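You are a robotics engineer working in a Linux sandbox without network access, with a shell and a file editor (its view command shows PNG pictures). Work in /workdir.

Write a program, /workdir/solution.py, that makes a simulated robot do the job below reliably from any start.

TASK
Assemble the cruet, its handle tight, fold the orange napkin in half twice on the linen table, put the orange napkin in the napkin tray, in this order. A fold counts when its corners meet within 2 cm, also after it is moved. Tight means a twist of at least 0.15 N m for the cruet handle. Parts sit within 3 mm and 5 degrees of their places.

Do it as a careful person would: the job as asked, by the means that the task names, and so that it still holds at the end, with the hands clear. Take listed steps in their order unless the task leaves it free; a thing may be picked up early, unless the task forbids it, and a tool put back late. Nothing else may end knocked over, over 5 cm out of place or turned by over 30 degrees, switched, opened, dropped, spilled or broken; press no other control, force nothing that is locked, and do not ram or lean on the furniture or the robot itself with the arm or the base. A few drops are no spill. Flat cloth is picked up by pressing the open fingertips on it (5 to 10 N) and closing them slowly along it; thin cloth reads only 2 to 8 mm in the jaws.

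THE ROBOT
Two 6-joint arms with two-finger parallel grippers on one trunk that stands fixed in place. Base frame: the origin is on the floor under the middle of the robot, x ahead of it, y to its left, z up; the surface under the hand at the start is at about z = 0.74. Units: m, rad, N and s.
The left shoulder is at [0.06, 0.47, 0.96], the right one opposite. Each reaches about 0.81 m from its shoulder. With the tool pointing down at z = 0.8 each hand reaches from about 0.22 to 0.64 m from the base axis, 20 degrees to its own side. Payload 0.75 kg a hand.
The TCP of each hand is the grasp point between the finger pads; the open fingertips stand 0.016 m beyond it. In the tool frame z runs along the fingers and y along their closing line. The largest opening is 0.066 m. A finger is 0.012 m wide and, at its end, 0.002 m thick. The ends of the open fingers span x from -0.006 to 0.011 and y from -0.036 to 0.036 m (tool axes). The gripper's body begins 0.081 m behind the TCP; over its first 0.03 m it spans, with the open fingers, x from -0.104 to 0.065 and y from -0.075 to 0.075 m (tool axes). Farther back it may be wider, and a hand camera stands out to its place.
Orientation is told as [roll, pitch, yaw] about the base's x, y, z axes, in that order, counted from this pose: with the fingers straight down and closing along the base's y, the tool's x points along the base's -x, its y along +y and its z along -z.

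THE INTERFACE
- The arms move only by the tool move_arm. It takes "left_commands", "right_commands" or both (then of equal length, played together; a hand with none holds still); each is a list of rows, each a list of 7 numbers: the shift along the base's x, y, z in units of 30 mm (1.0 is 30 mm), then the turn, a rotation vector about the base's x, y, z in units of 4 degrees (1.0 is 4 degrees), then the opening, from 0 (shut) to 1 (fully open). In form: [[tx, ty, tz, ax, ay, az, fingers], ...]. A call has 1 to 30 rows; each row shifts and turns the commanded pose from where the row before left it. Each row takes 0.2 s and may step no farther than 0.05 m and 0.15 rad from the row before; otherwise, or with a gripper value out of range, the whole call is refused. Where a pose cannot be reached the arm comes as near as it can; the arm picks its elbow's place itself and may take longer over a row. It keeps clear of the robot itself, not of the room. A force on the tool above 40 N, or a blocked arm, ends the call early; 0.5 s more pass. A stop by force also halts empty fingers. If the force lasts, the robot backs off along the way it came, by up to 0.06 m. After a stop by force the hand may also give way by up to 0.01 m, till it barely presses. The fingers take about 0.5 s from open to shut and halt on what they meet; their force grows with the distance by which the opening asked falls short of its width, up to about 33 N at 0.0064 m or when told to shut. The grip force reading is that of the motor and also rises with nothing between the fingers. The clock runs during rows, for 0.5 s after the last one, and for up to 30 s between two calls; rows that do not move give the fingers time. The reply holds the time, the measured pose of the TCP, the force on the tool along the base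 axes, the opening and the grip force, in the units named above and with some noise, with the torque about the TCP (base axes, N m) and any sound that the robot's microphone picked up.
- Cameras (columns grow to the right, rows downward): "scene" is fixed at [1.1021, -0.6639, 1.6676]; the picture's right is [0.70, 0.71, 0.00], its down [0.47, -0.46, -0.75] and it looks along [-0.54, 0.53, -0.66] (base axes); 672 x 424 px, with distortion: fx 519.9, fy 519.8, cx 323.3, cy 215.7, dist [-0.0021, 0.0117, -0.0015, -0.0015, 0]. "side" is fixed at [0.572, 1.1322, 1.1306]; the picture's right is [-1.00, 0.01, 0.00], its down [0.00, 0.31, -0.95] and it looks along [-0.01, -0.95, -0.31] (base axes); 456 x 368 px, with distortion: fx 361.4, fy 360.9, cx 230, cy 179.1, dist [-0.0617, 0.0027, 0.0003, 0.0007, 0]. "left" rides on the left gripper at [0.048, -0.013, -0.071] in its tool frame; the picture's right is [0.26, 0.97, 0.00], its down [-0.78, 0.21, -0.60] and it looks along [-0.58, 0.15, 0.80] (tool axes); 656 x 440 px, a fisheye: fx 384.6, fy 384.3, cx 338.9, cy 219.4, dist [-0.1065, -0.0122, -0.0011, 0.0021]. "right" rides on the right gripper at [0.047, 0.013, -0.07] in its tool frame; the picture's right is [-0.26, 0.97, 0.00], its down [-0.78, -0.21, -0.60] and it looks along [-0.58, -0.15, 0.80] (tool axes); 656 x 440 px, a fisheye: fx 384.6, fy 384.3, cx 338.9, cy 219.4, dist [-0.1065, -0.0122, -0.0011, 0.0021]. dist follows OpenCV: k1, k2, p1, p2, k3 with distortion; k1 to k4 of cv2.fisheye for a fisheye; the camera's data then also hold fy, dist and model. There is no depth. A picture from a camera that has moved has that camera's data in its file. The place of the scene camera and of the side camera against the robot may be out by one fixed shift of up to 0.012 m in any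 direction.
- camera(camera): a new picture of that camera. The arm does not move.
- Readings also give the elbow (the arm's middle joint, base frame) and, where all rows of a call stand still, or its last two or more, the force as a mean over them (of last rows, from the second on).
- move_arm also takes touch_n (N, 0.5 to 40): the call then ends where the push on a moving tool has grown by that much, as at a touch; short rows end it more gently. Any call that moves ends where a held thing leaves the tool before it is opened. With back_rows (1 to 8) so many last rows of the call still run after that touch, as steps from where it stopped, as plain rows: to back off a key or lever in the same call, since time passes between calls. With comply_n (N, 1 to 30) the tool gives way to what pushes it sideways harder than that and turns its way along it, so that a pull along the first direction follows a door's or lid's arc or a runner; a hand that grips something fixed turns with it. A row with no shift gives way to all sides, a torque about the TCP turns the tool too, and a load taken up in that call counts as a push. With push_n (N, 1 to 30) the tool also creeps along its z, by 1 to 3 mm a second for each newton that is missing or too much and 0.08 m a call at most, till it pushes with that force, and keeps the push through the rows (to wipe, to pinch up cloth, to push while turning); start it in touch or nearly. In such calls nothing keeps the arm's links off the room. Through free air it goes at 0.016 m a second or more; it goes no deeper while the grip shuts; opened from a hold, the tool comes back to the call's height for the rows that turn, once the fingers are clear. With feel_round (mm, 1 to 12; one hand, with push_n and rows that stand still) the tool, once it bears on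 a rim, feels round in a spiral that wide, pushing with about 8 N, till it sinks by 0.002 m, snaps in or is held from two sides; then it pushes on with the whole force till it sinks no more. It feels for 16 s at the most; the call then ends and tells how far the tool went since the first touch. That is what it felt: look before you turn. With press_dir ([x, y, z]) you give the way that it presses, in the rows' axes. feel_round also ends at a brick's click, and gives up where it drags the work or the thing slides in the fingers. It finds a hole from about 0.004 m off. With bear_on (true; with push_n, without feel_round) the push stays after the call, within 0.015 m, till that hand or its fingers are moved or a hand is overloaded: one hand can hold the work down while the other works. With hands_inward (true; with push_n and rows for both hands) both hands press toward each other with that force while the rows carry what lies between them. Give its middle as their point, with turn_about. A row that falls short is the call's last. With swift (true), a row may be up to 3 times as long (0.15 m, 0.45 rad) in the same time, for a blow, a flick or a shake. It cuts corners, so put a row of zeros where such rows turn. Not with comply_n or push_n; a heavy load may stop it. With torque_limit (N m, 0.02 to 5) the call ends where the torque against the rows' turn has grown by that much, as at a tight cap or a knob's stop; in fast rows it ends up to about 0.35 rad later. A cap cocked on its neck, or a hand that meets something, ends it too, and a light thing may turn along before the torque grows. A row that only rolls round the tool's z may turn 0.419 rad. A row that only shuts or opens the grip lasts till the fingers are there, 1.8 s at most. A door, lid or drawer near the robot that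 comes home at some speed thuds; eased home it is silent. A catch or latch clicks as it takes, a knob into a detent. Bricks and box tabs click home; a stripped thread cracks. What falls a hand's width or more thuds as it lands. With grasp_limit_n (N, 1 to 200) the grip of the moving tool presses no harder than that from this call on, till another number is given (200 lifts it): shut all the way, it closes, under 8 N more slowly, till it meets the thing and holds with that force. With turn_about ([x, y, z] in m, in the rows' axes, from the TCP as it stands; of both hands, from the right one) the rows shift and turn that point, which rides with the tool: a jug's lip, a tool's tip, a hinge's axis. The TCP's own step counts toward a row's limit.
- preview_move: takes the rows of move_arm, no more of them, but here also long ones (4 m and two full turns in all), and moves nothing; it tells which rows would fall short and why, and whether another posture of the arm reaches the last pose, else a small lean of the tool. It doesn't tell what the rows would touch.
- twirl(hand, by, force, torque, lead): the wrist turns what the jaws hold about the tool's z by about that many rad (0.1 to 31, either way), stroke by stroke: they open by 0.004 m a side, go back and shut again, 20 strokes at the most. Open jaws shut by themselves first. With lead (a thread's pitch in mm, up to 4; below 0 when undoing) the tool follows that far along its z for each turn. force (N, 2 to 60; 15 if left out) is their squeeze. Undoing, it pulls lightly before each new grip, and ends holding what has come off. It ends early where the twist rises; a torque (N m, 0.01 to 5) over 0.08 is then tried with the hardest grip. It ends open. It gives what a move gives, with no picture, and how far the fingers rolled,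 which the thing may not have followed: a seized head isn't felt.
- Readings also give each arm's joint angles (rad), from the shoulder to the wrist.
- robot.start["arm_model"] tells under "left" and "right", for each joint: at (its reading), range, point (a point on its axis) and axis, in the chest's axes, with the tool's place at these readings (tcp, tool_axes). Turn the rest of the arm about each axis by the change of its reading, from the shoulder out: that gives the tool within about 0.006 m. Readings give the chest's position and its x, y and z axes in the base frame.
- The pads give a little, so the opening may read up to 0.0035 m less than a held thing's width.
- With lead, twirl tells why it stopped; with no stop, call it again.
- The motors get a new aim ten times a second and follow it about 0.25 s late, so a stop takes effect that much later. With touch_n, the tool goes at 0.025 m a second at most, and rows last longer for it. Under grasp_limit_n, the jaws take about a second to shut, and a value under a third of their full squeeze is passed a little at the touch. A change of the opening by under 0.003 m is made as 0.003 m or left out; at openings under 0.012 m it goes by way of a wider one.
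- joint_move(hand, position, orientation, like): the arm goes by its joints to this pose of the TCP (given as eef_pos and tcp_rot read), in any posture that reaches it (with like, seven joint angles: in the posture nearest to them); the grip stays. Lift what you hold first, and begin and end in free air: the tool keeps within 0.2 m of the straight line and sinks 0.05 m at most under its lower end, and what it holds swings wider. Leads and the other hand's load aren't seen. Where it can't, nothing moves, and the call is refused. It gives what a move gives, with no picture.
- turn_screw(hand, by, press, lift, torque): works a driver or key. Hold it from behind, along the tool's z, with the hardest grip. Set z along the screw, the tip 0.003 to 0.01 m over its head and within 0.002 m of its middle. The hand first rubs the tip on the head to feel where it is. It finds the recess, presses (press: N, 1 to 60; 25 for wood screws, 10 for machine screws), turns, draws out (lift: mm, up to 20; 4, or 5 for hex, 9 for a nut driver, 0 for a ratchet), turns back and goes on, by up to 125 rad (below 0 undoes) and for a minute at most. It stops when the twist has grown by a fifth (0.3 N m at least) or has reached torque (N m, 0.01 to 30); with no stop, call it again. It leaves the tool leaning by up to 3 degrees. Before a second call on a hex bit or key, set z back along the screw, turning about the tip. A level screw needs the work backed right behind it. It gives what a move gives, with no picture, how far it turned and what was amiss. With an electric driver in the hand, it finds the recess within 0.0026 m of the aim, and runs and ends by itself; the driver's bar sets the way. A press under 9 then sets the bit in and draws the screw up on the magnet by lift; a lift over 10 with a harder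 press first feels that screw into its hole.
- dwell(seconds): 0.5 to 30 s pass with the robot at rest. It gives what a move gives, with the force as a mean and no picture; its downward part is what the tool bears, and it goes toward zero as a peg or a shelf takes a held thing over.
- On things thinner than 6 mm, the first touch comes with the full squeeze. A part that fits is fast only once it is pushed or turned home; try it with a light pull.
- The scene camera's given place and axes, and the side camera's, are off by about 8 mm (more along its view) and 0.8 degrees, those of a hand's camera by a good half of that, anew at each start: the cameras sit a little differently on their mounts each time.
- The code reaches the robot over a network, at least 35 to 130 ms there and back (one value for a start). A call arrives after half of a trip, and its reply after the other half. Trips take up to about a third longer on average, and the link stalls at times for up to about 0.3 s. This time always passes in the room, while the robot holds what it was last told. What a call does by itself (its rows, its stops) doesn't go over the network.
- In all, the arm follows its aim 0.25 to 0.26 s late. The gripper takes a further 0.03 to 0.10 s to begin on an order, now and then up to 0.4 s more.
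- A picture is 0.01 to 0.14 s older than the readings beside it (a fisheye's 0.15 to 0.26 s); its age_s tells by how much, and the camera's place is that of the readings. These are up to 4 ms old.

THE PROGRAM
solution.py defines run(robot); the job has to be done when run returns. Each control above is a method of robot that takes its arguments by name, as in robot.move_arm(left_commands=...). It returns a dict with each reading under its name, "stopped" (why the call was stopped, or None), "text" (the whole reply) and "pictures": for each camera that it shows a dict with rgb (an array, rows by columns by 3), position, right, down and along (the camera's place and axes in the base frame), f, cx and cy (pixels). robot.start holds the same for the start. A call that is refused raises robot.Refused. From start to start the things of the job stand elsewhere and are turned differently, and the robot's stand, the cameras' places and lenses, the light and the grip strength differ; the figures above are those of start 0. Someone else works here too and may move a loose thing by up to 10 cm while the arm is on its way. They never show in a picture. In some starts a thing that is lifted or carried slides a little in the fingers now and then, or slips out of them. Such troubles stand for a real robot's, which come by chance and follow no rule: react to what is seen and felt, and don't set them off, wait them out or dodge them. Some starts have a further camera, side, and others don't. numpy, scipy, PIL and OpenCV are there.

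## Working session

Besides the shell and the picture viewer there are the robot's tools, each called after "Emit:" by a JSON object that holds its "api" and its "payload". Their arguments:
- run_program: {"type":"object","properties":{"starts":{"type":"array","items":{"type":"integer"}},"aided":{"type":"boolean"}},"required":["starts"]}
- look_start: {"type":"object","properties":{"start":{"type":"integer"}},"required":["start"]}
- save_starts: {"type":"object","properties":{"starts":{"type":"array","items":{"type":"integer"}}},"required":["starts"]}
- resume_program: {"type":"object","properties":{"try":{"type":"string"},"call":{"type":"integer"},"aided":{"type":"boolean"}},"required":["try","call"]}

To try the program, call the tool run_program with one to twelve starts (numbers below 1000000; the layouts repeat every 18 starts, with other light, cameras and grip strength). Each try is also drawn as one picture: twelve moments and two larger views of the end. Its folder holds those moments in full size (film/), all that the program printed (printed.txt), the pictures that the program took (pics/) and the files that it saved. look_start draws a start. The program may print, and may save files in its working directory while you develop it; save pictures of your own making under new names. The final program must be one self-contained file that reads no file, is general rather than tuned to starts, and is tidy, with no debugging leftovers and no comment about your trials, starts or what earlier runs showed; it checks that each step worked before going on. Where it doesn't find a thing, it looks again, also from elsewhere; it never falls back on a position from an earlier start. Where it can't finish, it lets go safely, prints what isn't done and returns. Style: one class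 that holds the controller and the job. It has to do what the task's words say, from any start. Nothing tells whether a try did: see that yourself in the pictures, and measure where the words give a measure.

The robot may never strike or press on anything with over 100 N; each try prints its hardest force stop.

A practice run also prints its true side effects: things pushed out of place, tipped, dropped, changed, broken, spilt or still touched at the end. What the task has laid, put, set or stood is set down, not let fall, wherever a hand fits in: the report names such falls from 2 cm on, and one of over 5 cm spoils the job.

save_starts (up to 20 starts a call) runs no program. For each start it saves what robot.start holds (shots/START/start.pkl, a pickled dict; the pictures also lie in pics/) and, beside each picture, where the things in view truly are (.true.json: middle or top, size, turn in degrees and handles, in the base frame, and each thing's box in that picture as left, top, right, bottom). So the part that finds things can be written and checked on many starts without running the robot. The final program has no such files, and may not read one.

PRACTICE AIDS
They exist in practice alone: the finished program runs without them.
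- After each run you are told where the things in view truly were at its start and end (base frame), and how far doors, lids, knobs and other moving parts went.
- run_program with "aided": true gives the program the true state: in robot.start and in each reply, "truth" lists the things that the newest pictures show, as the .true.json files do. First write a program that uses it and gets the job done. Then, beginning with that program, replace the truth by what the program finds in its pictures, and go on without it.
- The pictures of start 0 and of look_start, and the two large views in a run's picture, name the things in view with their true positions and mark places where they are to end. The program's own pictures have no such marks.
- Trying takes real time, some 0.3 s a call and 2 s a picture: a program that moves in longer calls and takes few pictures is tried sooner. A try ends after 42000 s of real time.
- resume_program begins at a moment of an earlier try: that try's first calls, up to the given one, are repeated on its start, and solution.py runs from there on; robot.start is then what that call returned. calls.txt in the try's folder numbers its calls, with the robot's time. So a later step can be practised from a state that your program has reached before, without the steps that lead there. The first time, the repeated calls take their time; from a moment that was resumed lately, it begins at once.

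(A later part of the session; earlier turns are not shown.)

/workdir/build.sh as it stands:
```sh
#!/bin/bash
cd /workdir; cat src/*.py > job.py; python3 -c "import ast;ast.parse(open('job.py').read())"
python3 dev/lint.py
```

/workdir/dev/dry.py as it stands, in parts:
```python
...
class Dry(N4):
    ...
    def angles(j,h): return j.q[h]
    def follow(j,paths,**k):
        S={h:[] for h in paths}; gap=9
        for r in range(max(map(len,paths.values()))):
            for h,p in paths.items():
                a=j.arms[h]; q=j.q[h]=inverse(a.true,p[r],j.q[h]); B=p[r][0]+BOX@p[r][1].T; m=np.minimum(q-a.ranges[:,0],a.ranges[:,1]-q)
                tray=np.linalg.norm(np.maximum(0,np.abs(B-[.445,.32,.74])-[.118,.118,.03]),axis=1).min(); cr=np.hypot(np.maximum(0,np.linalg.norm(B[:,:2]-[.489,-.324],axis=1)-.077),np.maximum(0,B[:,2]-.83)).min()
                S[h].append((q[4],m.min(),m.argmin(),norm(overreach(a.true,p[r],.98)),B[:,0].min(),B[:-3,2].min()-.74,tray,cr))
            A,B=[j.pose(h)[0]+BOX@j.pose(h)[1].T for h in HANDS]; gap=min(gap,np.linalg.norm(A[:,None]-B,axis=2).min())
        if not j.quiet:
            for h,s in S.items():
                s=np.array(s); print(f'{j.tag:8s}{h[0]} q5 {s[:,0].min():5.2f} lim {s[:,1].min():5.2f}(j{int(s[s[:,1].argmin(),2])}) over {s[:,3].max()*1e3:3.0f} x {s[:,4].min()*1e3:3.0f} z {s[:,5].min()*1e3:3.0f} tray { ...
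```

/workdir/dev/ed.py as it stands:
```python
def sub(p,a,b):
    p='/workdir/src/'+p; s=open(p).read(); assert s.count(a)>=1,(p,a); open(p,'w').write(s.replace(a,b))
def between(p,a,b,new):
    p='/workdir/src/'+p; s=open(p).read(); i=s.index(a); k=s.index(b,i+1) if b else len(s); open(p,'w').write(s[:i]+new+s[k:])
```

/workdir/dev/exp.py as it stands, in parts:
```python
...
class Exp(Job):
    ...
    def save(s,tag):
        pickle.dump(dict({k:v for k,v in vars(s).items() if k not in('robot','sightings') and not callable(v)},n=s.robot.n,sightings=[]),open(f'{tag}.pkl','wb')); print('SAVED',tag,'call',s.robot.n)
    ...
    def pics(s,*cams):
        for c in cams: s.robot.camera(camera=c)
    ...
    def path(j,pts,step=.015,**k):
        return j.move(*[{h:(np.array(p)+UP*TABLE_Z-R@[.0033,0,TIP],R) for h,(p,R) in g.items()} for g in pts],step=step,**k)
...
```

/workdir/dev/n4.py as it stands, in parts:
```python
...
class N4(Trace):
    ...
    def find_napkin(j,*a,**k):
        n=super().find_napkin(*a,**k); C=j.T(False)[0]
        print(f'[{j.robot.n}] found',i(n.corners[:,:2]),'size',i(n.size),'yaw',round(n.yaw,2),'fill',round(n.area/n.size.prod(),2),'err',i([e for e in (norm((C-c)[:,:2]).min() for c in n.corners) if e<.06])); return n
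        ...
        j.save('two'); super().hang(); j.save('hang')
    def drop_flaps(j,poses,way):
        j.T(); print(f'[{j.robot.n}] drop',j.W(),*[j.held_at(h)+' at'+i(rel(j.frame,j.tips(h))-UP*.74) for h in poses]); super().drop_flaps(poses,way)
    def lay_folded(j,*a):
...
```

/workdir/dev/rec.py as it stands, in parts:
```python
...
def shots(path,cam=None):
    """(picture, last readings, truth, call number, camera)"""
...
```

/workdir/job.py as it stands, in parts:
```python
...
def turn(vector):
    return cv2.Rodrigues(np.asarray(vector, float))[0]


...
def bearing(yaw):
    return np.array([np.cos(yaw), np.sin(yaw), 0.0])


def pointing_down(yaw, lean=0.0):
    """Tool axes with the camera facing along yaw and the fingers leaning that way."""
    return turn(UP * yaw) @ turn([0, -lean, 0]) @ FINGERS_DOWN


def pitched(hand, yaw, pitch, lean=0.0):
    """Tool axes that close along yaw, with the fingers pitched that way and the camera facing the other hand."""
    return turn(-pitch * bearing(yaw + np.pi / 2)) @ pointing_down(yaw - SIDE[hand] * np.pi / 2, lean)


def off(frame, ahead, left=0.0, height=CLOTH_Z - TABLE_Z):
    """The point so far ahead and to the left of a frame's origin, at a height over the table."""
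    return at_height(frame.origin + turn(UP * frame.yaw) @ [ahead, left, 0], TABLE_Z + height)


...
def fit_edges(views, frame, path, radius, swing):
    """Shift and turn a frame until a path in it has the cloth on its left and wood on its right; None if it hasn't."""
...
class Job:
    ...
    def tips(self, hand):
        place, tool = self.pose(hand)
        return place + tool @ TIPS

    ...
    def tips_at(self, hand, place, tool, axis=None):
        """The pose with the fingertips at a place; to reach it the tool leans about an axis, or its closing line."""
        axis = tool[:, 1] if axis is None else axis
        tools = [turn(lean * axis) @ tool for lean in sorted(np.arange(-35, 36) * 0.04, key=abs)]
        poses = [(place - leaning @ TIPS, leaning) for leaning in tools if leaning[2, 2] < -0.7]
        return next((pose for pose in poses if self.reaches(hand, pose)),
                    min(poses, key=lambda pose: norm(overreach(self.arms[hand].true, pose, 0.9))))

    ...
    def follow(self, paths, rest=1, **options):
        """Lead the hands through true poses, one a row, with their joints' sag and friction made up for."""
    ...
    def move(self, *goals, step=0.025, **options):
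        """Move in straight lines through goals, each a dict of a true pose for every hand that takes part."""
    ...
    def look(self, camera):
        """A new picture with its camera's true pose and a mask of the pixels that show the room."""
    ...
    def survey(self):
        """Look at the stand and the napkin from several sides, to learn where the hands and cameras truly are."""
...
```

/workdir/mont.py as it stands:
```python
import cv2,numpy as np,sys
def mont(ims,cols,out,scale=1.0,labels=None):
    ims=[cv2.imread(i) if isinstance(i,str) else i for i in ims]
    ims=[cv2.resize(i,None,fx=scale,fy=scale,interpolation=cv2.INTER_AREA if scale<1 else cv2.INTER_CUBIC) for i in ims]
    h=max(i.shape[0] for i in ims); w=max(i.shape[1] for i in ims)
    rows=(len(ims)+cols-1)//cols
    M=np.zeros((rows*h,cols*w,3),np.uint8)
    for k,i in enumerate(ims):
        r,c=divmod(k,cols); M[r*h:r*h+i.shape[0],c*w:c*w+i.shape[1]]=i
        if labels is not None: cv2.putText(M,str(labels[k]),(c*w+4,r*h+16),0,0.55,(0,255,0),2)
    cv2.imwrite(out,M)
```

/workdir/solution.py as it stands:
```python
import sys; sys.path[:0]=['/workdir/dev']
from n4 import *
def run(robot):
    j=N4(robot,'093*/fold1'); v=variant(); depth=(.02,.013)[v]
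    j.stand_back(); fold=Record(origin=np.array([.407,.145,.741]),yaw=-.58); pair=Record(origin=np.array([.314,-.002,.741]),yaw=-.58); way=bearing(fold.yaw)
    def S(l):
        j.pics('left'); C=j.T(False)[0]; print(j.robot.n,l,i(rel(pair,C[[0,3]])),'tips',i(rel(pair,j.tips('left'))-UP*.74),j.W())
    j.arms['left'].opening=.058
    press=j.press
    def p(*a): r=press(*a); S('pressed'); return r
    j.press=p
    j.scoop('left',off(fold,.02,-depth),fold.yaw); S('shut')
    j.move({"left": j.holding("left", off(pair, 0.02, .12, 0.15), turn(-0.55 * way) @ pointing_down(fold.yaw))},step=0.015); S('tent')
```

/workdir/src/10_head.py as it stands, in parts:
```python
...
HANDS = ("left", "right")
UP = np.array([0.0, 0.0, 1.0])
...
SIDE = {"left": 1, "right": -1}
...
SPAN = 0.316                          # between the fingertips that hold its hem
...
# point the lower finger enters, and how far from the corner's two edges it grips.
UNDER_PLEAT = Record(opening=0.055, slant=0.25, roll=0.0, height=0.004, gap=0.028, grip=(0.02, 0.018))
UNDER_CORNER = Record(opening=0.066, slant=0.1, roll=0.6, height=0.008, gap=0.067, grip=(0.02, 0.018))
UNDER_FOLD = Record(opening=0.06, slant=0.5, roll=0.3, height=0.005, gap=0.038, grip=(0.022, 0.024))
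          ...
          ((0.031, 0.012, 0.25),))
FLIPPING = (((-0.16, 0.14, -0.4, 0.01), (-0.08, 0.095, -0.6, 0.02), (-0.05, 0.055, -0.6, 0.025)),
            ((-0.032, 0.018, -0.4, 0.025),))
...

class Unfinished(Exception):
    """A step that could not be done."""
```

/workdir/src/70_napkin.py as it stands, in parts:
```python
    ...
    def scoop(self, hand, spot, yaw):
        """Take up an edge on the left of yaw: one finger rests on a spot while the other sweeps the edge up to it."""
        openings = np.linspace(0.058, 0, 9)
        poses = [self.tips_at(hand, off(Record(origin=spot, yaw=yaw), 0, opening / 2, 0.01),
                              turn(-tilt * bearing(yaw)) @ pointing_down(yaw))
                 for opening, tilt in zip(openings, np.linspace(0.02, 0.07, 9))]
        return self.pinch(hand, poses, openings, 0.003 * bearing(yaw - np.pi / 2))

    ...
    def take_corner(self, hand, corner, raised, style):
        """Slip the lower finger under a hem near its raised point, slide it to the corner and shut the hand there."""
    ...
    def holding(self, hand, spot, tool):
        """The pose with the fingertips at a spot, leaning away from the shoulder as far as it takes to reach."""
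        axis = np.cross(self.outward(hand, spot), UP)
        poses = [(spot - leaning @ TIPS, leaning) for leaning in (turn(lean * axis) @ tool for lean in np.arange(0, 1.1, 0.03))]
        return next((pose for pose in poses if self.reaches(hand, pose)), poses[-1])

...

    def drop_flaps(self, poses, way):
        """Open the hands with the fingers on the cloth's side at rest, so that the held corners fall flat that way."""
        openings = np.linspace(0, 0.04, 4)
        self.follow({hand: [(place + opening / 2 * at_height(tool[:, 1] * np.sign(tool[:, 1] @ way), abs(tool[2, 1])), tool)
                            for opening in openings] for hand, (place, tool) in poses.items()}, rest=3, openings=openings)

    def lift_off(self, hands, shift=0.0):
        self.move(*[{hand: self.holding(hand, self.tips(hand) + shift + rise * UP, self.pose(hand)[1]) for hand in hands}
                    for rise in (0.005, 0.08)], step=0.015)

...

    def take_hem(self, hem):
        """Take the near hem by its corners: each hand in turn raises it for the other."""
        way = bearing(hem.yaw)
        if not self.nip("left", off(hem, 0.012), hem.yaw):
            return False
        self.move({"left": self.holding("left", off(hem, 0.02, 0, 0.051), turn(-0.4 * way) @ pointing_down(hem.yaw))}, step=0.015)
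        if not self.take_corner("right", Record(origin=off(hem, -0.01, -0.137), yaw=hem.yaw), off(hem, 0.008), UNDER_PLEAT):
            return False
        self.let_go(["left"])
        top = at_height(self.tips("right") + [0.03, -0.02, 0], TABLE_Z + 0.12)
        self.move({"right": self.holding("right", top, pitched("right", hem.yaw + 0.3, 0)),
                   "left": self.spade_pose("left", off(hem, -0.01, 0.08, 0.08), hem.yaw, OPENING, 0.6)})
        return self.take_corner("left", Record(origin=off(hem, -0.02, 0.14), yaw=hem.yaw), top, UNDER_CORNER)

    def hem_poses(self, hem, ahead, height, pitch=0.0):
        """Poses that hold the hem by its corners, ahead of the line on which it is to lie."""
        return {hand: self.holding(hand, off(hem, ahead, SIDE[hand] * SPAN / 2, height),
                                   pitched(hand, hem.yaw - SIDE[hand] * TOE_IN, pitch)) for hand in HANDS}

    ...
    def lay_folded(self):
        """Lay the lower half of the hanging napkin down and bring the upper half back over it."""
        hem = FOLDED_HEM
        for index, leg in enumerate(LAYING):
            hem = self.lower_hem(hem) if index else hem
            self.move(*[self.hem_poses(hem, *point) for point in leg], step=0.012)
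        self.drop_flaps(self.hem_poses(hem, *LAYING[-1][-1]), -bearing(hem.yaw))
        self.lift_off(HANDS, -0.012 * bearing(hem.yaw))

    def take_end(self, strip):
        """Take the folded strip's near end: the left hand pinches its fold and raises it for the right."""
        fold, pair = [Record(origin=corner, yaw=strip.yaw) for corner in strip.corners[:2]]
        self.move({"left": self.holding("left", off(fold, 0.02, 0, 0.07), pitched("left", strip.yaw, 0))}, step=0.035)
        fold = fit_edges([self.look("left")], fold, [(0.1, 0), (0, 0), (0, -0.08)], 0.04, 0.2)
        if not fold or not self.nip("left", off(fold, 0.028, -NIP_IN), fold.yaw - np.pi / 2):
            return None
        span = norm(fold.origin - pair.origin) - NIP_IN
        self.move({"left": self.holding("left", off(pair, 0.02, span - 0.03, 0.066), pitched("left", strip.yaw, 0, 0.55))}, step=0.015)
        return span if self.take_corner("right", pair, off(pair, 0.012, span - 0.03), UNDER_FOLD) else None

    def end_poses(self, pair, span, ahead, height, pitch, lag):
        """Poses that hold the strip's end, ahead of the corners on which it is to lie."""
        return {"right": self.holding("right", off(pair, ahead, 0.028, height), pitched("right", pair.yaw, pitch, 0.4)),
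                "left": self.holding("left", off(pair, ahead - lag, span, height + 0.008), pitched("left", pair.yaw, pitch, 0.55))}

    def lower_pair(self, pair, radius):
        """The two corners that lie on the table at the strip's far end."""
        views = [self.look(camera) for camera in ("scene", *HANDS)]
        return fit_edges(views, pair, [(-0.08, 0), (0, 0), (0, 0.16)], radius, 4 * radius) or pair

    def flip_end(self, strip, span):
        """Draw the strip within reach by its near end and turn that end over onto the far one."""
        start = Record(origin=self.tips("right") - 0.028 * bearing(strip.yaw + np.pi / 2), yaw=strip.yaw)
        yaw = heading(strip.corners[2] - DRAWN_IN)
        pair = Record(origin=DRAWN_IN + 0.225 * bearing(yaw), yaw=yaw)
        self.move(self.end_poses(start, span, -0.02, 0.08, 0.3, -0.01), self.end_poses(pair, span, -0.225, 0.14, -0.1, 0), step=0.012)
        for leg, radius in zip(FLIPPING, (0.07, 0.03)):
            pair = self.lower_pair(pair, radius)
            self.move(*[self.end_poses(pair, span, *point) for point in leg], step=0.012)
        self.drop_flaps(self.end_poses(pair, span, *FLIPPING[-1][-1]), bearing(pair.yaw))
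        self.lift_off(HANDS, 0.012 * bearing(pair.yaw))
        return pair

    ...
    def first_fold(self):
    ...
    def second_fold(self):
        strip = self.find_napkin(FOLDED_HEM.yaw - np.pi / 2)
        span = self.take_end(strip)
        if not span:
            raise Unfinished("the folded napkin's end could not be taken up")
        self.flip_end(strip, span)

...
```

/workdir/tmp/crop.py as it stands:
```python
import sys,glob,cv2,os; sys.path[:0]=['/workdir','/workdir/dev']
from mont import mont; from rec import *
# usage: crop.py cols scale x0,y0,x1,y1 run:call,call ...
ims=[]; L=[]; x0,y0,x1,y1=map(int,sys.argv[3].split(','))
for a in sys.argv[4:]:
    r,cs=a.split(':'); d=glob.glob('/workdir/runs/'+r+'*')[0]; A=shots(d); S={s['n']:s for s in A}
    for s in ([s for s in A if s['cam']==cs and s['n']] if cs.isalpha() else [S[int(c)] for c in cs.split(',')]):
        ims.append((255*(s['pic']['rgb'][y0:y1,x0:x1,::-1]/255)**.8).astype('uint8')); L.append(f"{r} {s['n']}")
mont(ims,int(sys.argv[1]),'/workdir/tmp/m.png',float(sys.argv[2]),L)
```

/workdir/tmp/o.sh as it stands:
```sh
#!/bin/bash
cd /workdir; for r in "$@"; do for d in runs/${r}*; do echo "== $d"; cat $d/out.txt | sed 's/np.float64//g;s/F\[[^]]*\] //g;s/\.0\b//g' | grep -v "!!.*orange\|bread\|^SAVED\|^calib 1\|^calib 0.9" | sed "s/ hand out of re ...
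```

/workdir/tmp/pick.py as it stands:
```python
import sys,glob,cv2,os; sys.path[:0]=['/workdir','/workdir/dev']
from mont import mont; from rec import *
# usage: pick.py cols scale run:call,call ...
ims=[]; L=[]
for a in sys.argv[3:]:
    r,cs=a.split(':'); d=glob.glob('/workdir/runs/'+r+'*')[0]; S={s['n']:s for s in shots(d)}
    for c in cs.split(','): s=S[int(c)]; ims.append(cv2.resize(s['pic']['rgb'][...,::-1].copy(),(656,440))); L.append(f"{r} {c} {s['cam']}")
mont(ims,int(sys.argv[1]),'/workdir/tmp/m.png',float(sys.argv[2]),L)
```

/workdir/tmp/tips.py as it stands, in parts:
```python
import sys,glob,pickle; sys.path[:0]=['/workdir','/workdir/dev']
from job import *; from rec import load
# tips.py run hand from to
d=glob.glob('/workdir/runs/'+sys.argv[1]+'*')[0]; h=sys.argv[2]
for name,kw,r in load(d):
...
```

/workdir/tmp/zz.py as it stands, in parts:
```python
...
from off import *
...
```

Emit:
{"api": "resume_program", "payload": {"try": "093_start0", "call": 81, "aided": true}}

```text
start 0: the program ran to its end; ended at 151 s after 11 calls; force stops 0; side effects: none; picture: runs/097_start0/film.png
truly, at the start (base frame, m): salt pot middle [0.355, -0.272, 0.775], turned -90.0 degrees; pepper pot middle [0.355, -0.342, 0.775], turned -90.0 degrees; oregano pot middle [0.433, -0.45, 0.775], turned -90.0 degrees; mustard pot middle [0.352, -0.418, 0.775], turned -90.0 degrees; cruet column middle [0.5, -0.45, 0.771], turned -90.0 degrees; cruet handle middle [0.55, -0.42, 0.764], turned -90.0 degrees; orange napkin middle [0.452, 0.001, 0.741], its own corners [[0.273, 0.178, 0.741], [0.278, -0.178, 0.741], [0.629, -0.172, 0.741], [0.625, 0.174, 0.741]], 98% lying open; linen table top [0.545, -0.02, 0.74], turned -90.0 degrees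; napkin tray top [0.445, 0.32, 0.745], turned -90.0 degrees; cruet tray middle [0.445, -0.36, 0.746], turned -90.0 degrees; cruet stand middle [0.489, -0.324, 0.783], turned -90.0 degrees; napkin tray middle [0.445, 0.32, 0.755], turned -90.0 degrees
truly, at the end (base frame, m): salt pot middle [0.355, -0.272, 0.775], turned -90.0 degrees; pepper pot middle [0.355, -0.342, 0.775], turned -90.0 degrees; oregano pot middle [0.433, -0.45, 0.775], turned -90.0 degrees; mustard pot middle [0.352, -0.418, 0.775], turned -90.0 degrees; cruet column middle [0.5, -0.45, 0.771], turned -90.0 degrees; cruet handle middle [0.55, -0.42, 0.764], turned -90.0 degrees; orange napkin middle [0.507, -0.028, 0.742], its own corners [[0.318, 0.007, 0.745], [0.599, -0.196, 0.742], [0.599, -0.205, 0.741], [0.312, 0.003, 0.741]], 51% lying open; linen table top [0.545, -0.02, 0.74], turned -90.0 degrees; napkin tray top [0.445, 0.32, 0.745], turned -90.0 degrees; napkin tray middle [0.445, 0.32, 0.755], turned -90.0 degrees; cruet tray middle [0.445, -0.36, 0.746], turned -90.0 degrees; cruet stand middle [0.489, -0.324, 0.783], turned -90.0 degrees
```

Emit:
{"api": "resume_program", "payload": {"try": "093_start0", "call": 81, "aided": true}}

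```text
start 0: the program ran to its end; ended at 154 s after 12 calls; force stops 0; side effects: none; picture: runs/098_start0/film.png
truly, at the start (base frame, m): salt pot middle [0.355, -0.272, 0.775], turned -90.0 degrees; pepper pot middle [0.355, -0.342, 0.775], turned -90.0 degrees; oregano pot middle [0.433, -0.45, 0.775], turned -90.0 degrees; mustard pot middle [0.352, -0.418, 0.775], turned -90.0 degrees; cruet column middle [0.5, -0.45, 0.771], turned -90.0 degrees; cruet handle middle [0.55, -0.42, 0.764], turned -90.0 degrees; orange napkin middle [0.452, 0.001, 0.741], its own corners [[0.273, 0.178, 0.741], [0.278, -0.178, 0.741], [0.629, -0.172, 0.741], [0.625, 0.174, 0.741]], 98% lying open; linen table top [0.545, -0.02, 0.74], turned -90.0 degrees; napkin tray top [0.445, 0.32, 0.745], turned -90.0 degrees; cruet tray middle [0.445, -0.36, 0.746], turned -90.0 degrees; cruet stand middle [0.489, -0.324, 0.783], turned -90.0 degrees; napkin tray middle [0.445, 0.32, 0.755], turned -90.0 degrees
truly, at the end (base frame, m): salt pot middle [0.355, -0.272, 0.775], turned -90.0 degrees; pepper pot middle [0.355, -0.342, 0.775], turned -90.0 degrees; oregano pot middle [0.433, -0.45, 0.775], turned -90.0 degrees; mustard pot middle [0.352, -0.418, 0.775], turned -90.0 degrees; cruet column middle [0.5, -0.45, 0.771], turned -90.0 degrees; cruet handle middle [0.55, -0.42, 0.764], turned -90.0 degrees; orange napkin middle [0.507, -0.029, 0.742], its own corners [[0.319, 0.004, 0.745], [0.599, -0.197, 0.742], [0.599, -0.205, 0.741], [0.312, 0.002, 0.741]], 51% lying open; linen table top [0.545, -0.02, 0.74], turned -90.0 degrees; napkin tray top [0.445, 0.32, 0.745], turned -90.0 degrees; napkin tray middle [0.445, 0.32, 0.755], turned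 -90.0 degrees; cruet tray middle [0.445, -0.36, 0.746], turned -90.0 degrees; cruet stand middle [0.489, -0.324, 0.783], turned -90.0 degrees
```

```bash
cd /workdir; tmp/o.sh 097 098; python3 tmp/crop.py 3 .9 130,0,560,260 097:left 098:left
```

```text
== runs/097_start0
88 pressed [[1,7,5],[-3,1,1]] tips [18,182,-1] w[582,403]
[89] pinch w[0,403]
90 shut [[-2,10,5],[-4,3,1]] tips [19,155,0] w[0,403]
92 tent [[-2,10,5],[-4,3,1]] tips [20,121,154] w[0,403]
== runs/098_start0
89 pressed [[1,7,5],[-3,1,1]] tips [18,189,0] w[582,403]
[90] pinch w[0,403]
91 shut [[0,9,5],[-4,2,1]] tips [17,161,0] w[0,403]
93 tent [[1,8,5],[-4,2,1]] tips [21,119,154] w[0,403]
```

View /workdir/tmp/m.png

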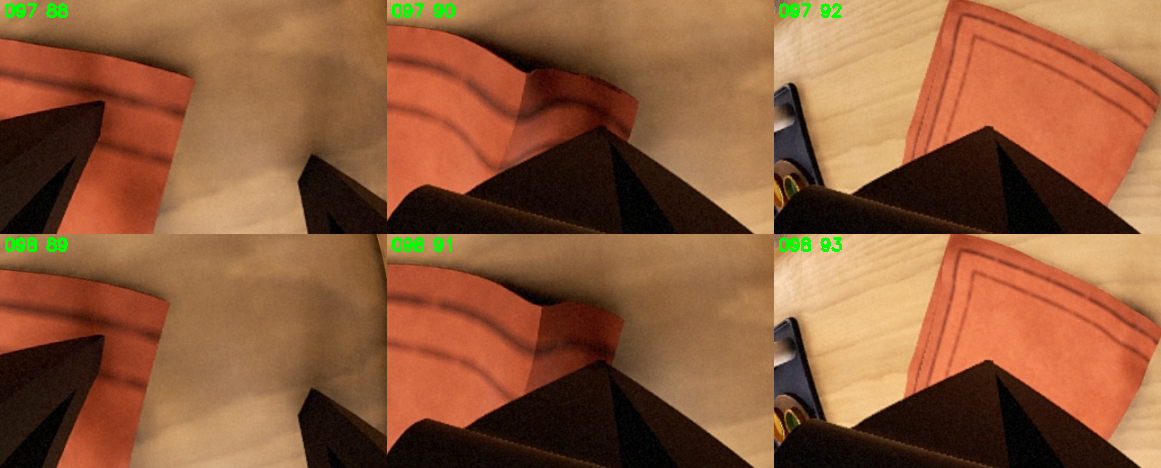

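```bash
cd /workdir
python3 - <<'EOF'
import sys; sys.path[:0]=['dev']
from ed import *
s=open('src/70_napkin.py').read()
a=s.index('    def take_end('); b=s.index('    def lower_pair(')
s=s[:a]+'''    def take_end(self, strip):
        """Take the folded strip's near end: the left hand scoops up its fold and raises it for the right."""
        way = bearing(strip.yaw)
        fold, pair = [Record(origin=corner, yaw=strip.yaw) for corner in strip.corners[:2]]
        self.move({"left": self.tips_at("left", off(fold, 0.01, -0.016, 0.07), pointing_down(strip.yaw))}, step=0.035)
        fold = fit_edges([self.look("left")], fold, [(0.1, 0), (0, 0), (0, -0.08)], 0.04, 0.2)
        if not fold or not self.scoop("left", off(fold, 0.02, -0.045), fold.yaw):
            return None
        span = (self.tips("left") - pair.origin) @ np.cross(UP, way)
        self.move({"left": self.holding("left", off(pair, 0.025, span - 0.03, 0.066), turn(-0.55 * way) @ pointing_down(strip.yaw))},
                  step=0.015)
        return span if self.take_corner("right", pair, off(pair, 0.003, span - 0.03), UNDER_FOLD) else None

    def end_poses(self, pair, span, ahead, height, pitch, roll):
        """Poses that hold the strip's end, ahead of the corners on which it is to lie."""
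        way = bearing(pair.yaw)
        return {"right": self.holding("right", off(pair, ahead, 0.028, height), pitched("right", pair.yaw, pitch, 0.4)),
                "left": self.holding("left", off(pair, ahead, span + 0.006, height + 0.008),
                                     turn(-0.55 * way) @ pointing_down(pair.yaw + roll))}

'''+s[b:]
s=s.replace('-0.02, 0.08, 0.3, -0.01)','-0.02, 0.08, 0.3, 0.6)').replace('-0.225, 0.14, -0.1, 0)','-0.225, 0.15, -0.1, 1.5)')
s=s.replace('''        self.drop_flaps(self.end_poses(pair, span, *FLIPPING[-1][-1]), bearing(pair.yaw))
        self.lift_off(HANDS, 0.012 * bearing(pair.yaw))
''','''        poses = self.end_poses(pair, span, *FLIPPING[-1][-1])
        self.drop_flaps({"left": poses["left"]}, bearing(pair.yaw + 1), 0.06)
        self.drop_flaps({"right": poses["right"]}, bearing(pair.yaw), 0.04)
        self.move({"left": self.holding("left", off(pair, -0.15, 0.2, 0.2), pointing_down(0.5))}, step=0.04)
''')
s=s.replace('''-bearing(hem.yaw))
        self.lift_off(HANDS, -0.012 * bearing(hem.yaw))
''','''-bearing(hem.yaw), 0.04)
''').replace('def drop_flaps(self, poses, way):','def drop_flaps(self, poses, way, width):').replace('np.linspace(0, 0.04, 4)','np.linspace(0, width, 5)')
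s=s.replace('''rest=3, openings=openings)
''','''rest=3, openings=openings)
        self.lift_off(poses, 0.01 * way)
''').replace('off(hem, ahead, SIDE[hand] * SPAN / 2, height)','off(hem, ahead - OVERLAP[hand], SIDE[hand] * SPAN / 2, height)')
open('src/70_napkin.py','w').write(s)
s=open('src/10_head.py').read()
a=s.index('FLIPPING'); b=s.index('\n\nclass Unf')
s=s[:a]+'''FLIPPING = (((-0.16, 0.14, -0.4, 1.8), (-0.08, 0.095, -0.6, 2.2), (-0.05, 0.055, -0.6, 2.4)),
            ((-0.034, 0.018, -0.4, 2.4),))
OVERLAP = {"left": 0.01, "right": 0.002}
'''+s[b:]
s=s.replace('gap=0.028, grip=(0.02, 0.018)','gap=0.028, grip=(0.024, 0.022)').replace('gap=0.067, grip=(0.02, 0.018)','gap=0.067, grip=(0.023, 0.022)')
open('src/10_head.py','w').write(s)
sub('../dev/n4.py','def drop_flaps(j,poses,way):','def drop_flaps(j,poses,*a):'); sub('../dev/n4.py','super().drop_flaps(poses,way)','super().drop_flaps(poses,*a)')
sub('../dev/n4.py','    def take_hem(','''    def follow(j,paths,**k):
        o=k.get('openings',[0]); h=list(paths)[0]
        if o[0]>0 and paths[h][0][1][2,2]>-.8: j.pics(h)
        return super().follow(paths,**k)
    def take_hem(''')
EOF
./build.sh
cat > tmp/whole.py <<'EOF'
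import sys; sys.path[:0]=['/workdir/dev']
from n4 import *
def run(robot):
    j=N4(robot); j.survey(); j.save('survey')
    try: j.first_fold(); j.second_fold(); j.find_napkin(j.pair.yaw)
    except Unfinished as e: print(e)
EOF
cp tmp/whole.py solution.py
cat > tmp/o.sh <<'EOF'
#!/bin/bash
cd /workdir; for r in "$@"; do for d in runs/${r}*; do echo "== $d" $(grep SAVED $d/out.txt | awk '{print $2"@"$4}'); cat $d/out.txt | sed 's/np.float64//g;s/F\[[^]]*\] //g;s/\.0\b//g' | grep -v "!!.*orange\|bread\|^SAVED\|^calib 1\|^calib 0.9" | grep -v "${SKIP:-zzzz}" | sed "s/ hand out of reach, approached as far as the arm can/ OOR/;s/out of reach, approached as far as the arm can/OOR/" | cut -c1-150; done; done
EOF
```

```text
(no output)
```

Emit:
{"api": "run_program", "payload": {"starts": [1,2,4,6], "aided": true}}

```text
start 1: the program ran to its end; ended at 200 s after 124 calls; force stops 0; side effects: none; picture: runs/099_start1/film.png
truly, at the start (base frame, m): salt pot middle [0.355, -0.272, 0.775], turned -90.0 degrees; pepper pot middle [0.355, -0.342, 0.775], turned -90.0 degrees; oregano pot middle [0.433, -0.45, 0.775], turned -90.0 degrees; mustard pot middle [0.352, -0.418, 0.775], turned -90.0 degrees; cruet column middle [0.5, -0.45, 0.771], turned -90.0 degrees; cruet handle middle [0.55, -0.42, 0.764], turned -90.0 degrees; orange napkin middle [0.421, -0.033, 0.741], its own corners [[0.259, 0.16, 0.741], [0.232, -0.195, 0.741], [0.582, -0.221, 0.741], [0.609, 0.124, 0.741]], 98% lying open; linen table top [0.545, -0.02, 0.74], turned -90.0 degrees; napkin tray top [0.445, 0.32, 0.745], turned -90.0 degrees; cruet tray middle [0.445, -0.36, 0.746], turned -90.0 degrees; cruet stand middle [0.489, -0.324, 0.783], turned -90.0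 degrees; napkin tray middle [0.445, 0.32, 0.755], turned -90.0 degrees
truly, at the end (base frame, m): salt pot middle [0.355, -0.272, 0.775], turned -90.0 degrees; pepper pot middle [0.355, -0.342, 0.775], turned -90.0 degrees; oregano pot middle [0.433, -0.45, 0.775], turned -90.0 degrees; mustard pot middle [0.352, -0.418, 0.775], turned -90.0 degrees; cruet column middle [0.5, -0.45, 0.771], turned -90.0 degrees; cruet handle middle [0.55, -0.42, 0.764], turned -90.0 degrees; orange napkin middle [0.39, -0.064, 0.744], its own corners [[0.449, -0.186, 0.741], [0.428, -0.162, 0.741], [0.429, -0.161, 0.74], [0.45, -0.173, 0.742]], 28% lying open; linen table top [0.545, -0.02, 0.74], turned -90.0 degrees; napkin tray top [0.445, 0.32, 0.745], turned -90.0 degrees; napkin tray middle [0.445, 0.32, 0.755], turned -90.0 degrees; cruet tray middle [0.445, -0.36, 0.746], turned -90.0 degrees; cruet stand middle [0.489, -0.324, 0.783], turned -90.0 degrees

start 2: the program ran to its end; ended at 189 s after 127 calls; force stops 0; side effects: none; picture: runs/099_start2/film.png
truly, at the start (base frame, m): salt pot middle [0.355, -0.272, 0.775], turned -90.0 degrees; pepper pot middle [0.355, -0.342, 0.775], turned -90.0 degrees; oregano pot middle [0.433, -0.45, 0.775], turned -90.0 degrees; mustard pot middle [0.352, -0.418, 0.775], turned -90.0 degrees; cruet column middle [0.5, -0.45, 0.771], turned -90.0 degrees; cruet handle middle [0.55, -0.42, 0.764], turned -90.0 degrees; orange napkin middle [0.46, -0.042, 0.741], its own corners [[0.285, 0.139, 0.741], [0.283, -0.217, 0.741], [0.634, -0.219, 0.741], [0.637, 0.128, 0.741]], 97% lying open; linen table top [0.545, -0.02, 0.74], turned -90.0 degrees; napkin tray top [0.445, 0.32, 0.745], turned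 -90.0 degrees; cruet tray middle [0.445, -0.36, 0.746], turned -90.0 degrees; cruet stand middle [0.489, -0.324, 0.783], turned -90.0 degrees; napkin tray middle [0.445, 0.32, 0.755], turned -90.0 degrees
truly, at the end (base frame, m): salt pot middle [0.355, -0.272, 0.775], turned -90.0 degrees; pepper pot middle [0.355, -0.342, 0.775], turned -90.0 degrees; oregano pot middle [0.433, -0.45, 0.775], turned -90.0 degrees; mustard pot middle [0.352, -0.418, 0.775], turned -90.0 degrees; cruet column middle [0.5, -0.45, 0.771], turned -90.0 degrees; cruet handle middle [0.55, -0.42, 0.764], turned -90.0 degrees; orange napkin middle [0.406, -0.011, 0.747], its own corners [[0.495, -0.075, 0.743], [0.482, -0.056, 0.743], [0.454, -0.126, 0.741], [0.357, -0.035, 0.755]], 24% lying open; linen table top [0.545, -0.02, 0.74], turned -90.0 degrees; napkin tray top [0.445, 0.32, 0.745], turned -90.0 degrees; napkin tray middle [0.445, 0.32, 0.755], turned -90.0 degrees; cruet tray middle [0.445, -0.36, 0.746], turned -90.0 degrees; cruet stand middle [0.489, -0.324, 0.783], turned -90.0 degrees

start 4: the program ran to its end; ended at 163 s after 110 calls; force stops 0; side effects: dinner napkin is still touched; picture: runs/099_start4/film.png
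truly, at the start (base frame, m): salt pot middle [0.355, -0.272, 0.775], turned -90.0 degrees; pepper pot middle [0.355, -0.342, 0.775], turned -90.0 degrees; oregano pot middle [0.433, -0.45, 0.775], turned -90.0 degrees; mustard pot middle [0.352, -0.418, 0.775], turned -90.0 degrees; cruet column middle [0.5, -0.45, 0.771], turned -90.0 degrees; cruet handle middle [0.55, -0.42, 0.764], turned -90.0 degrees; orange napkin middle [0.414, -0.021, 0.741], its own corners [[0.21, 0.126, 0.741], [0.27, -0.225, 0.741], [0.616, -0.164, 0.741], [0.558, 0.178, 0.741]], 98% lying open; linen table top [0.545, -0.02, 0.74], turned -90.0 degrees; napkin tray top [0.445, 0.32, 0.745], turned -90.0 degrees; cruet tray middle [0.445, -0.36, 0.746], turned -90.0 degrees; cruet stand middle [0.489, -0.324, 0.783], turned -90.0 degrees; napkin tray middle [0.445, 0.32, 0.755], turned -90.0 degrees
truly, at the end (base frame, m): salt pot middle [0.355, -0.272, 0.775], turned -90.0 degrees; pepper pot middle [0.355, -0.342, 0.775], turned -90.0 degrees; oregano pot middle [0.433, -0.45, 0.775], turned -90.0 degrees; mustard pot middle [0.352, -0.418, 0.775], turned -90.0 degrees; cruet column middle [0.5, -0.45, 0.771], turned -90.0 degrees; cruet handle middle [0.55, -0.42, 0.764], turned -90.0 degrees; orange napkin middle [0.502, -0.025, 0.75], its own corners [[0.333, 0.055, 0.742], [0.584, -0.194, 0.742], [0.585, -0.193, 0.741], [0.327, 0.048, 0.741]], 39% lying open; linen table top [0.545, -0.02, 0.74], turned -90.0 degrees; napkin tray top [0.445, 0.32, 0.745], turned -90.0 degrees; napkin tray middle [0.445, 0.32, 0.755], turned -90.0 degrees; cruet stand middle [0.489, -0.324, 0.783], turned -90.0 degrees; cruet tray middle [0.445, -0.36, 0.746], turned -90.0 degrees

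start 6: the program ran to its end; ended at 89 s after 60 calls; force stops 0; side effects: dinner napkin is still touched; picture: runs/099_start6/film.png
truly, at the start (base frame, m): salt pot middle [0.355, -0.272, 0.775], turned -90.0 degrees; pepper pot middle [0.355, -0.342, 0.775], turned -90.0 degrees; oregano pot middle [0.433, -0.45, 0.775], turned -90.0 degrees; mustard pot middle [0.352, -0.418, 0.775], turned -90.0 degrees; cruet column middle [0.5, -0.45, 0.771], turned -90.0 degrees; cruet handle middle [0.55, -0.42, 0.764], turned -90.0 degrees; orange napkin middle [0.513, -0.011, 0.741], its own corners [[0.324, 0.155, 0.741], [0.35, -0.2, 0.741], [0.7, -0.173, 0.741], [0.675, 0.173, 0.741]], 98% lying open; linen table top [0.545, -0.02, 0.74], turned -90.0 degrees; napkin tray top [0.445, 0.32, 0.745], turned -90.0 degrees; cruet tray middle [0.445, -0.36, 0.746], turned -90.0 degrees; cruet stand middle [0.489, -0.324, 0.783], turned -90.0 degrees; napkin tray middle [0.445, 0.32, 0.755], turned -90.0 degrees
truly, at the end (base frame, m): salt pot middle [0.355, -0.272, 0.775], turned -90.0 degrees; pepper pot middle [0.355, -0.342, 0.775], turned -90.0 degrees; oregano pot middle [0.433, -0.45, 0.775], turned -90.0 degrees; mustard pot middle [0.352, -0.418, 0.775], turned -90.0 degrees; cruet column middle [0.5, -0.45, 0.771], turned -90.0 degrees; cruet handle middle [0.55, -0.42, 0.764], turned -90.0 degrees; orange napkin middle [0.519, -0.01, 0.747], its own corners [[0.326, 0.126, 0.741], [0.343, -0.154, 0.741], [0.697, -0.18, 0.741], [0.679, 0.174, 0.741]], 90% lying open; linen table top [0.545, -0.02, 0.74], turned -90.0 degrees; napkin tray top [0.445, 0.32, 0.745], turned -90.0 degrees; cruet stand middle [0.489, -0.324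, 0.783], turned -90.0 degrees; cruet tray middle [0.445, -0.36, 0.746], turned -90.0 degrees; napkin tray middle [0.445, 0.32, 0.755], turned -90.0 degrees
```

```bash
cd /workdir; tmp/o.sh 099
```

```text
== runs/099_start1 survey@25 take@44 two@68 hang@70 fold1@83 held2@103 fold2@120
[29] found [[256,156],[230,-194],[576,-218],[602,124]] size [361,353] yaw -0.09 fill 0.97 err [5,2,7,7]
[44] found [[344,162],[340,-190],[662,-208],[692,136]] size [354,357] yaw -0.06 fill 0.95 err [4,5,7,7]
[50] pinch w[61,150]
[53] fit 0.75 moved [-10,-2] -175 true 1[3,-1]
[57] corner True w[17,17] r 1[12,1,-30]
[63] fit 1.00 moved [0,15] 25 true 0[5,2]
[67] corner True w[14,17] l 0[20,4,-23]
[74] fit 0.69 moved [-4,-15] 60 true 3[1,-4] 2[-2,-2]
[78] fit 0.62 moved [-1,-1] 0 true 3[5,-3] 2[-2,-2]
[80] drop w[14,17] l 0[10,2,-27] at[19,159,14] r 1[15,2,-31] at[29,-159,13]
[83] ## fold1 0-3[-11,-4] 1-2[-2,1] z [6,1,1,1] gap 13 top 15
[87] found [[394,112],[304,-36],[606,-208],[708,-74]] size [377,189] yaw -0.54 fill 0.89 err [7,5]
[89] fit 0.92 moved [-3,8] 0 true
[95] pinch w[92,394]
[98] fit 0.57 moved [32,-9] 100 true 0[-29,1]
[102] corner True w[82,31] r 
[107] fit 1.19 moved [-12,-28] -28 true 1[0,-1] 2[1,1]
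[111] fit 1.20 moved [7,3] 108 true 1[0,-2] 2[1,0]
[113] drop w[27,27] l  at[-41,129,26]
[116] drop w[598,27] r 0[32,3,-19] 3[25,-2,-9] at[-34,29,18]
[120] ## fold2 3-2[24,-5] 0-2[27,-17] 1-2[-1,-1] z [1,1,0,2] gap 32 top 22
[124] found [[330,50],[276,-108],[446,-182],[510,-24]] size [211,194] yaw -0.39 fill 0.9 err [5]
== runs/099_start2 survey@28 take@46 two@69 hang@71 fold1@84 held2@106 fold2@123
[32] found [[292,144],[286,-210],[634,-214],[642,128]] size [364,357] yaw -0.03 fill 0.95 err [9,8,5,5]
[46] found [[344,166],[352,-192],[660,-208],[698,140]] size [357,361] yaw -0.06 fill 0.92 err [9,7,5,4]
[51] pinch w[77,155]
[54] fit 0.75 moved [-12,0] -175 true 1[-3,-6]
[58] corner True w[19,15] r 1[18,4,-33]
[64] fit 1.00 moved [5,19] 0 true 0[-2,-5]
  ** [66] OOR: row 5 (row 5: joint 2 at its end (1 is at the shoulder); short left OOR: row 5 (row 5: joint 2 at its end (1 is at the shoulder); short
[68] corner True w[15,15] l 0[19,-9,-45]
[75] fit 0.71 moved [26,2] -68 true 3[-10,-5] 2[-5,-1]
[79] fit 0.72 moved [-1,-1] -7 true 3[-5,-4] 2[-4,-1]
[81] drop w[15,15] l 0[6,-7,-46] at[34,147,17] r 1[12,7,-31] at[30,-158,13]
[84] ## fold1 0-3[65,-6] 1-2[55,-5] z [3,8,1,1] gap 66 top 16
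[88] found [[426,154],[330,30],[596,-192],[714,-54]] size [376,186] yaw -0.65 fill 0.89 err [9,8]
[90] fit 1.02 moved [-3,4] 10 true
[98] pinch w[81,397]
[101] fit 0.57 moved [18,16] -150 true 3[-26,-6]
[105] corner True w[81,22] r 0[-41,-15,-21]
[110] fit 1.05 moved [8,16] 28 true 2[-2,-7]
[114] fit 1.25 moved [1,1] 24 true 2[-3,-7]
[116] drop w[28,19] l 0[51,22,35] at[-29,138,24]
[119] drop w[601,19] r 0[-47,-24,-2] at[-37,28,18]
  ** [122] OOR: row 1 (row 1: joint 2 at its end (1 is at the shoulder); short left OOR: row 1 (row 1: joint 2 at its end (1 is at the shoulder); shor
[123] ## fold2 3-2[-121,56] 0-2[23,61] 1-2[4,75] z [3,3,1,15] gap 144 top 32
[127] found [[356,84],[292,-42],[456,-120],[522,30]] size [207,170] yaw -0.34 fill 0.86 err [6]
== runs/099_start4 survey@27 take@47 two@73 hang@75 fold1@88
[31] found [[210,122],[270,-226],[614,-166],[554,174]] size [361,357] yaw 0.16 fill 0.96 err [4,1,3,6]
[47] found [[334,162],[338,-194],[688,-170],[620,170]] size [357,360] yaw 0.03 fill 0.9 err [5,4,1,4]
[55] pinch w[18,150]
[58] fit 0.76 moved [3,-8] -125 true 1[-4,3]
[62] corner True w[18,18] r 1[6,4,-30]
[68] fit 0.88 moved [-13,3] 75 true 0[1,3]
  ** [70] OOR: row 5 (row 5: joint 2 at its end (1 is at the shoulder); short left OOR: row 5 (row 5: joint 2 at its end (1 is at the shoulder); short
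[72] corner True w[18,14] l 0[36,-9,-40]
[79] fit 0.39 moved [21,7] -113 true 3[2,-1] 2[0,3]
[83] fit 0.52 moved [-2,0] -8 true 3[3,-1] 2[3,3]
[85] drop w[18,14] l 0[15,1,-44] at[38,150,14] r 1[6,1,-29] at[29,-159,13]
[88] ## fold1 0-3[-11,-6] 1-2[-2,-1] z [4,2,1,1] gap 13 top 15
[92] found [[402,132],[318,16],[590,-196],[692,-82]] size [383,164] yaw -0.68 fill 0.87 err [10,6]
[94] fit 0.95 moved [-1,7] 40 true
[102] pinch w[56,395]
[105] fit 0.55 moved [31,23] -75 true
[109] corner False w[18,0] r 
the folded napkin's end could not be taken up
== runs/099_start6 survey@25 take@45
[29] found [[326,154],[352,-202],[702,-170],[674,172]] size [366,358] yaw 0.05 fill 0.95 err [2,3,4,1]
[45] found [[346,160],[356,-196],[704,-174],[680,162]] size [362,358] yaw 0.01 fill 0.94 err [4,2,3,9]
[52] pinch w[18,151]
[55] fit 0.76 moved [-5,-10] -125 true 1[0,5]
[59] corner False w[17,0] r 
the napkin's corners could not be taken up
```

```bash
cd /workdir; python3 tmp/pick.py 4 .48 099_start6:55,58 099_start1:56,66 099_start1:89,98,101 099_start4:61 099_start4:94,105,108 099_start2:57; python3 - <<'EOF'
import sys; sys.path[:0]=['/workdir','/workdir/dev']
from rec import *
for r,ns in (('1',(89,98,101)),('4',(94,105,108)),('6',(55,58))):
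  for s in shots('/workdir/runs/099_start'+r):
    if s['n'] in ns:
      t=[t for t in s['truth'] if t['name']=='orange napkin'][0]; print(r,s['n'],(np.array(t['own_corners'])*1000-[0,0,740]).round().astype(int).tolist())
EOF
python3 tmp/tips.py 099_start1 left 93 96; python3 tmp/tips.py 099_start4 left 100 103
```

```text
1 89 [[310, -32, 6], [604, -214, 1], [606, -213, 1], [312, -20, 1]]
1 98 [[301, -47, 4], [610, -210, 1], [611, -209, 1], [303, -36, 1]]
1 101 [[332, -66, 1], [610, -208, 1], [612, -208, 1], [345, -60, 1]]
4 94 [[318, 26, 4], [584, -195, 2], [585, -193, 1], [321, 38, 1]]
4 105 [[329, 51, 2], [584, -194, 2], [585, -193, 1], [327, 48, 1]]
4 108 [[333, 55, 2], [584, -194, 2], [585, -193, 1], [327, 48, 1]]
6 55 [[325, 129, 1], [341, -161, 1], [697, -180, 1], [679, 174, 1]]
6 58 [[326, 126, 1], [343, -154, 1], [697, -180, 1], [679, 174, 1]]
93 5 cmd [  0.2   0.1 -12. ] tips [407.4  94.5 745. ] [-8.9, 10.1, 5.8] 0.0581 0.0 [-0.1  -0.01 -0.49]
94 2 cmd [ 0.   0.  -2.3] tips [408.5  92.9 744.7] [-8.0, 9.5, 8.1] 0.0581 0.0 [-0.1  -0.01 -0.49]
95 14 cmd [-18.8 -28.2   1.4] tips [393.8  67.3 746.6] [-5.5, 9.2, 6.9] 0.0092 30.5 [-0.15 -0.01 -0.47]
96 6 cmd [  3.8 -17.   86.6] tips [387.2  38.4 819.7] [5.9, -5.7, -4.6] 0.0082 29.4 [-0.62 -0.01 -0.48]
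100 5 cmd [  0.    0.1 -12. ] tips [412.5 116.  740.7] [-7.2, 5.6, 7.8] 0.0584 0.1 [-0.04 -0.03 -0.69]
101 2 cmd [ 0.   0.  -2.2] tips [413.2 115.2 740.5] [-7.6, 8.0, 11.9] 0.0581 0.0 [-0.04 -0.03 -0.7 ]
102 14 cmd [ -2.2 -22.7   4.1] tips [418.8 100.4 741.4] [-6.3, 9.6, 8.0] 0.0056 4.7 [-0.09 -0.04 -0.67]
103 6 cmd [19.4 -5.6 86.4] tips [422.3  83.7 809.8] [3.3, -4.0, -5.5] 0.0018 30.0 [-0.56 -0.07 -0.71]
```

View /workdir/tmp/m.png

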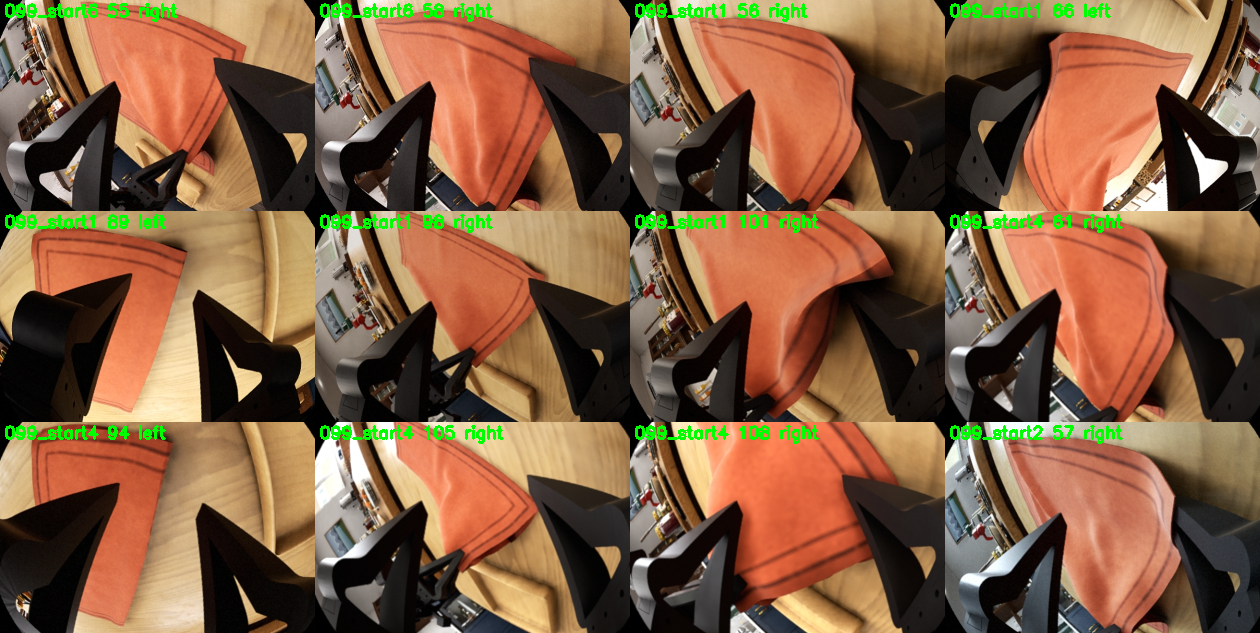

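```bash
cd /workdir; python3 tmp/zz.py 4 320 099_start2:73:500,0,90:260 099_start2:77:500,-30,20:230 099_start2:86:500,-30,0:230 099_start1:72:500,0,90:260 099_start4:77:500,0,90:260 099_start4:81:500,-30,20:230 099_start4:90:500,-30,0:230 099_start1:76:500,-30,20:230
```

```text
(no output)
```

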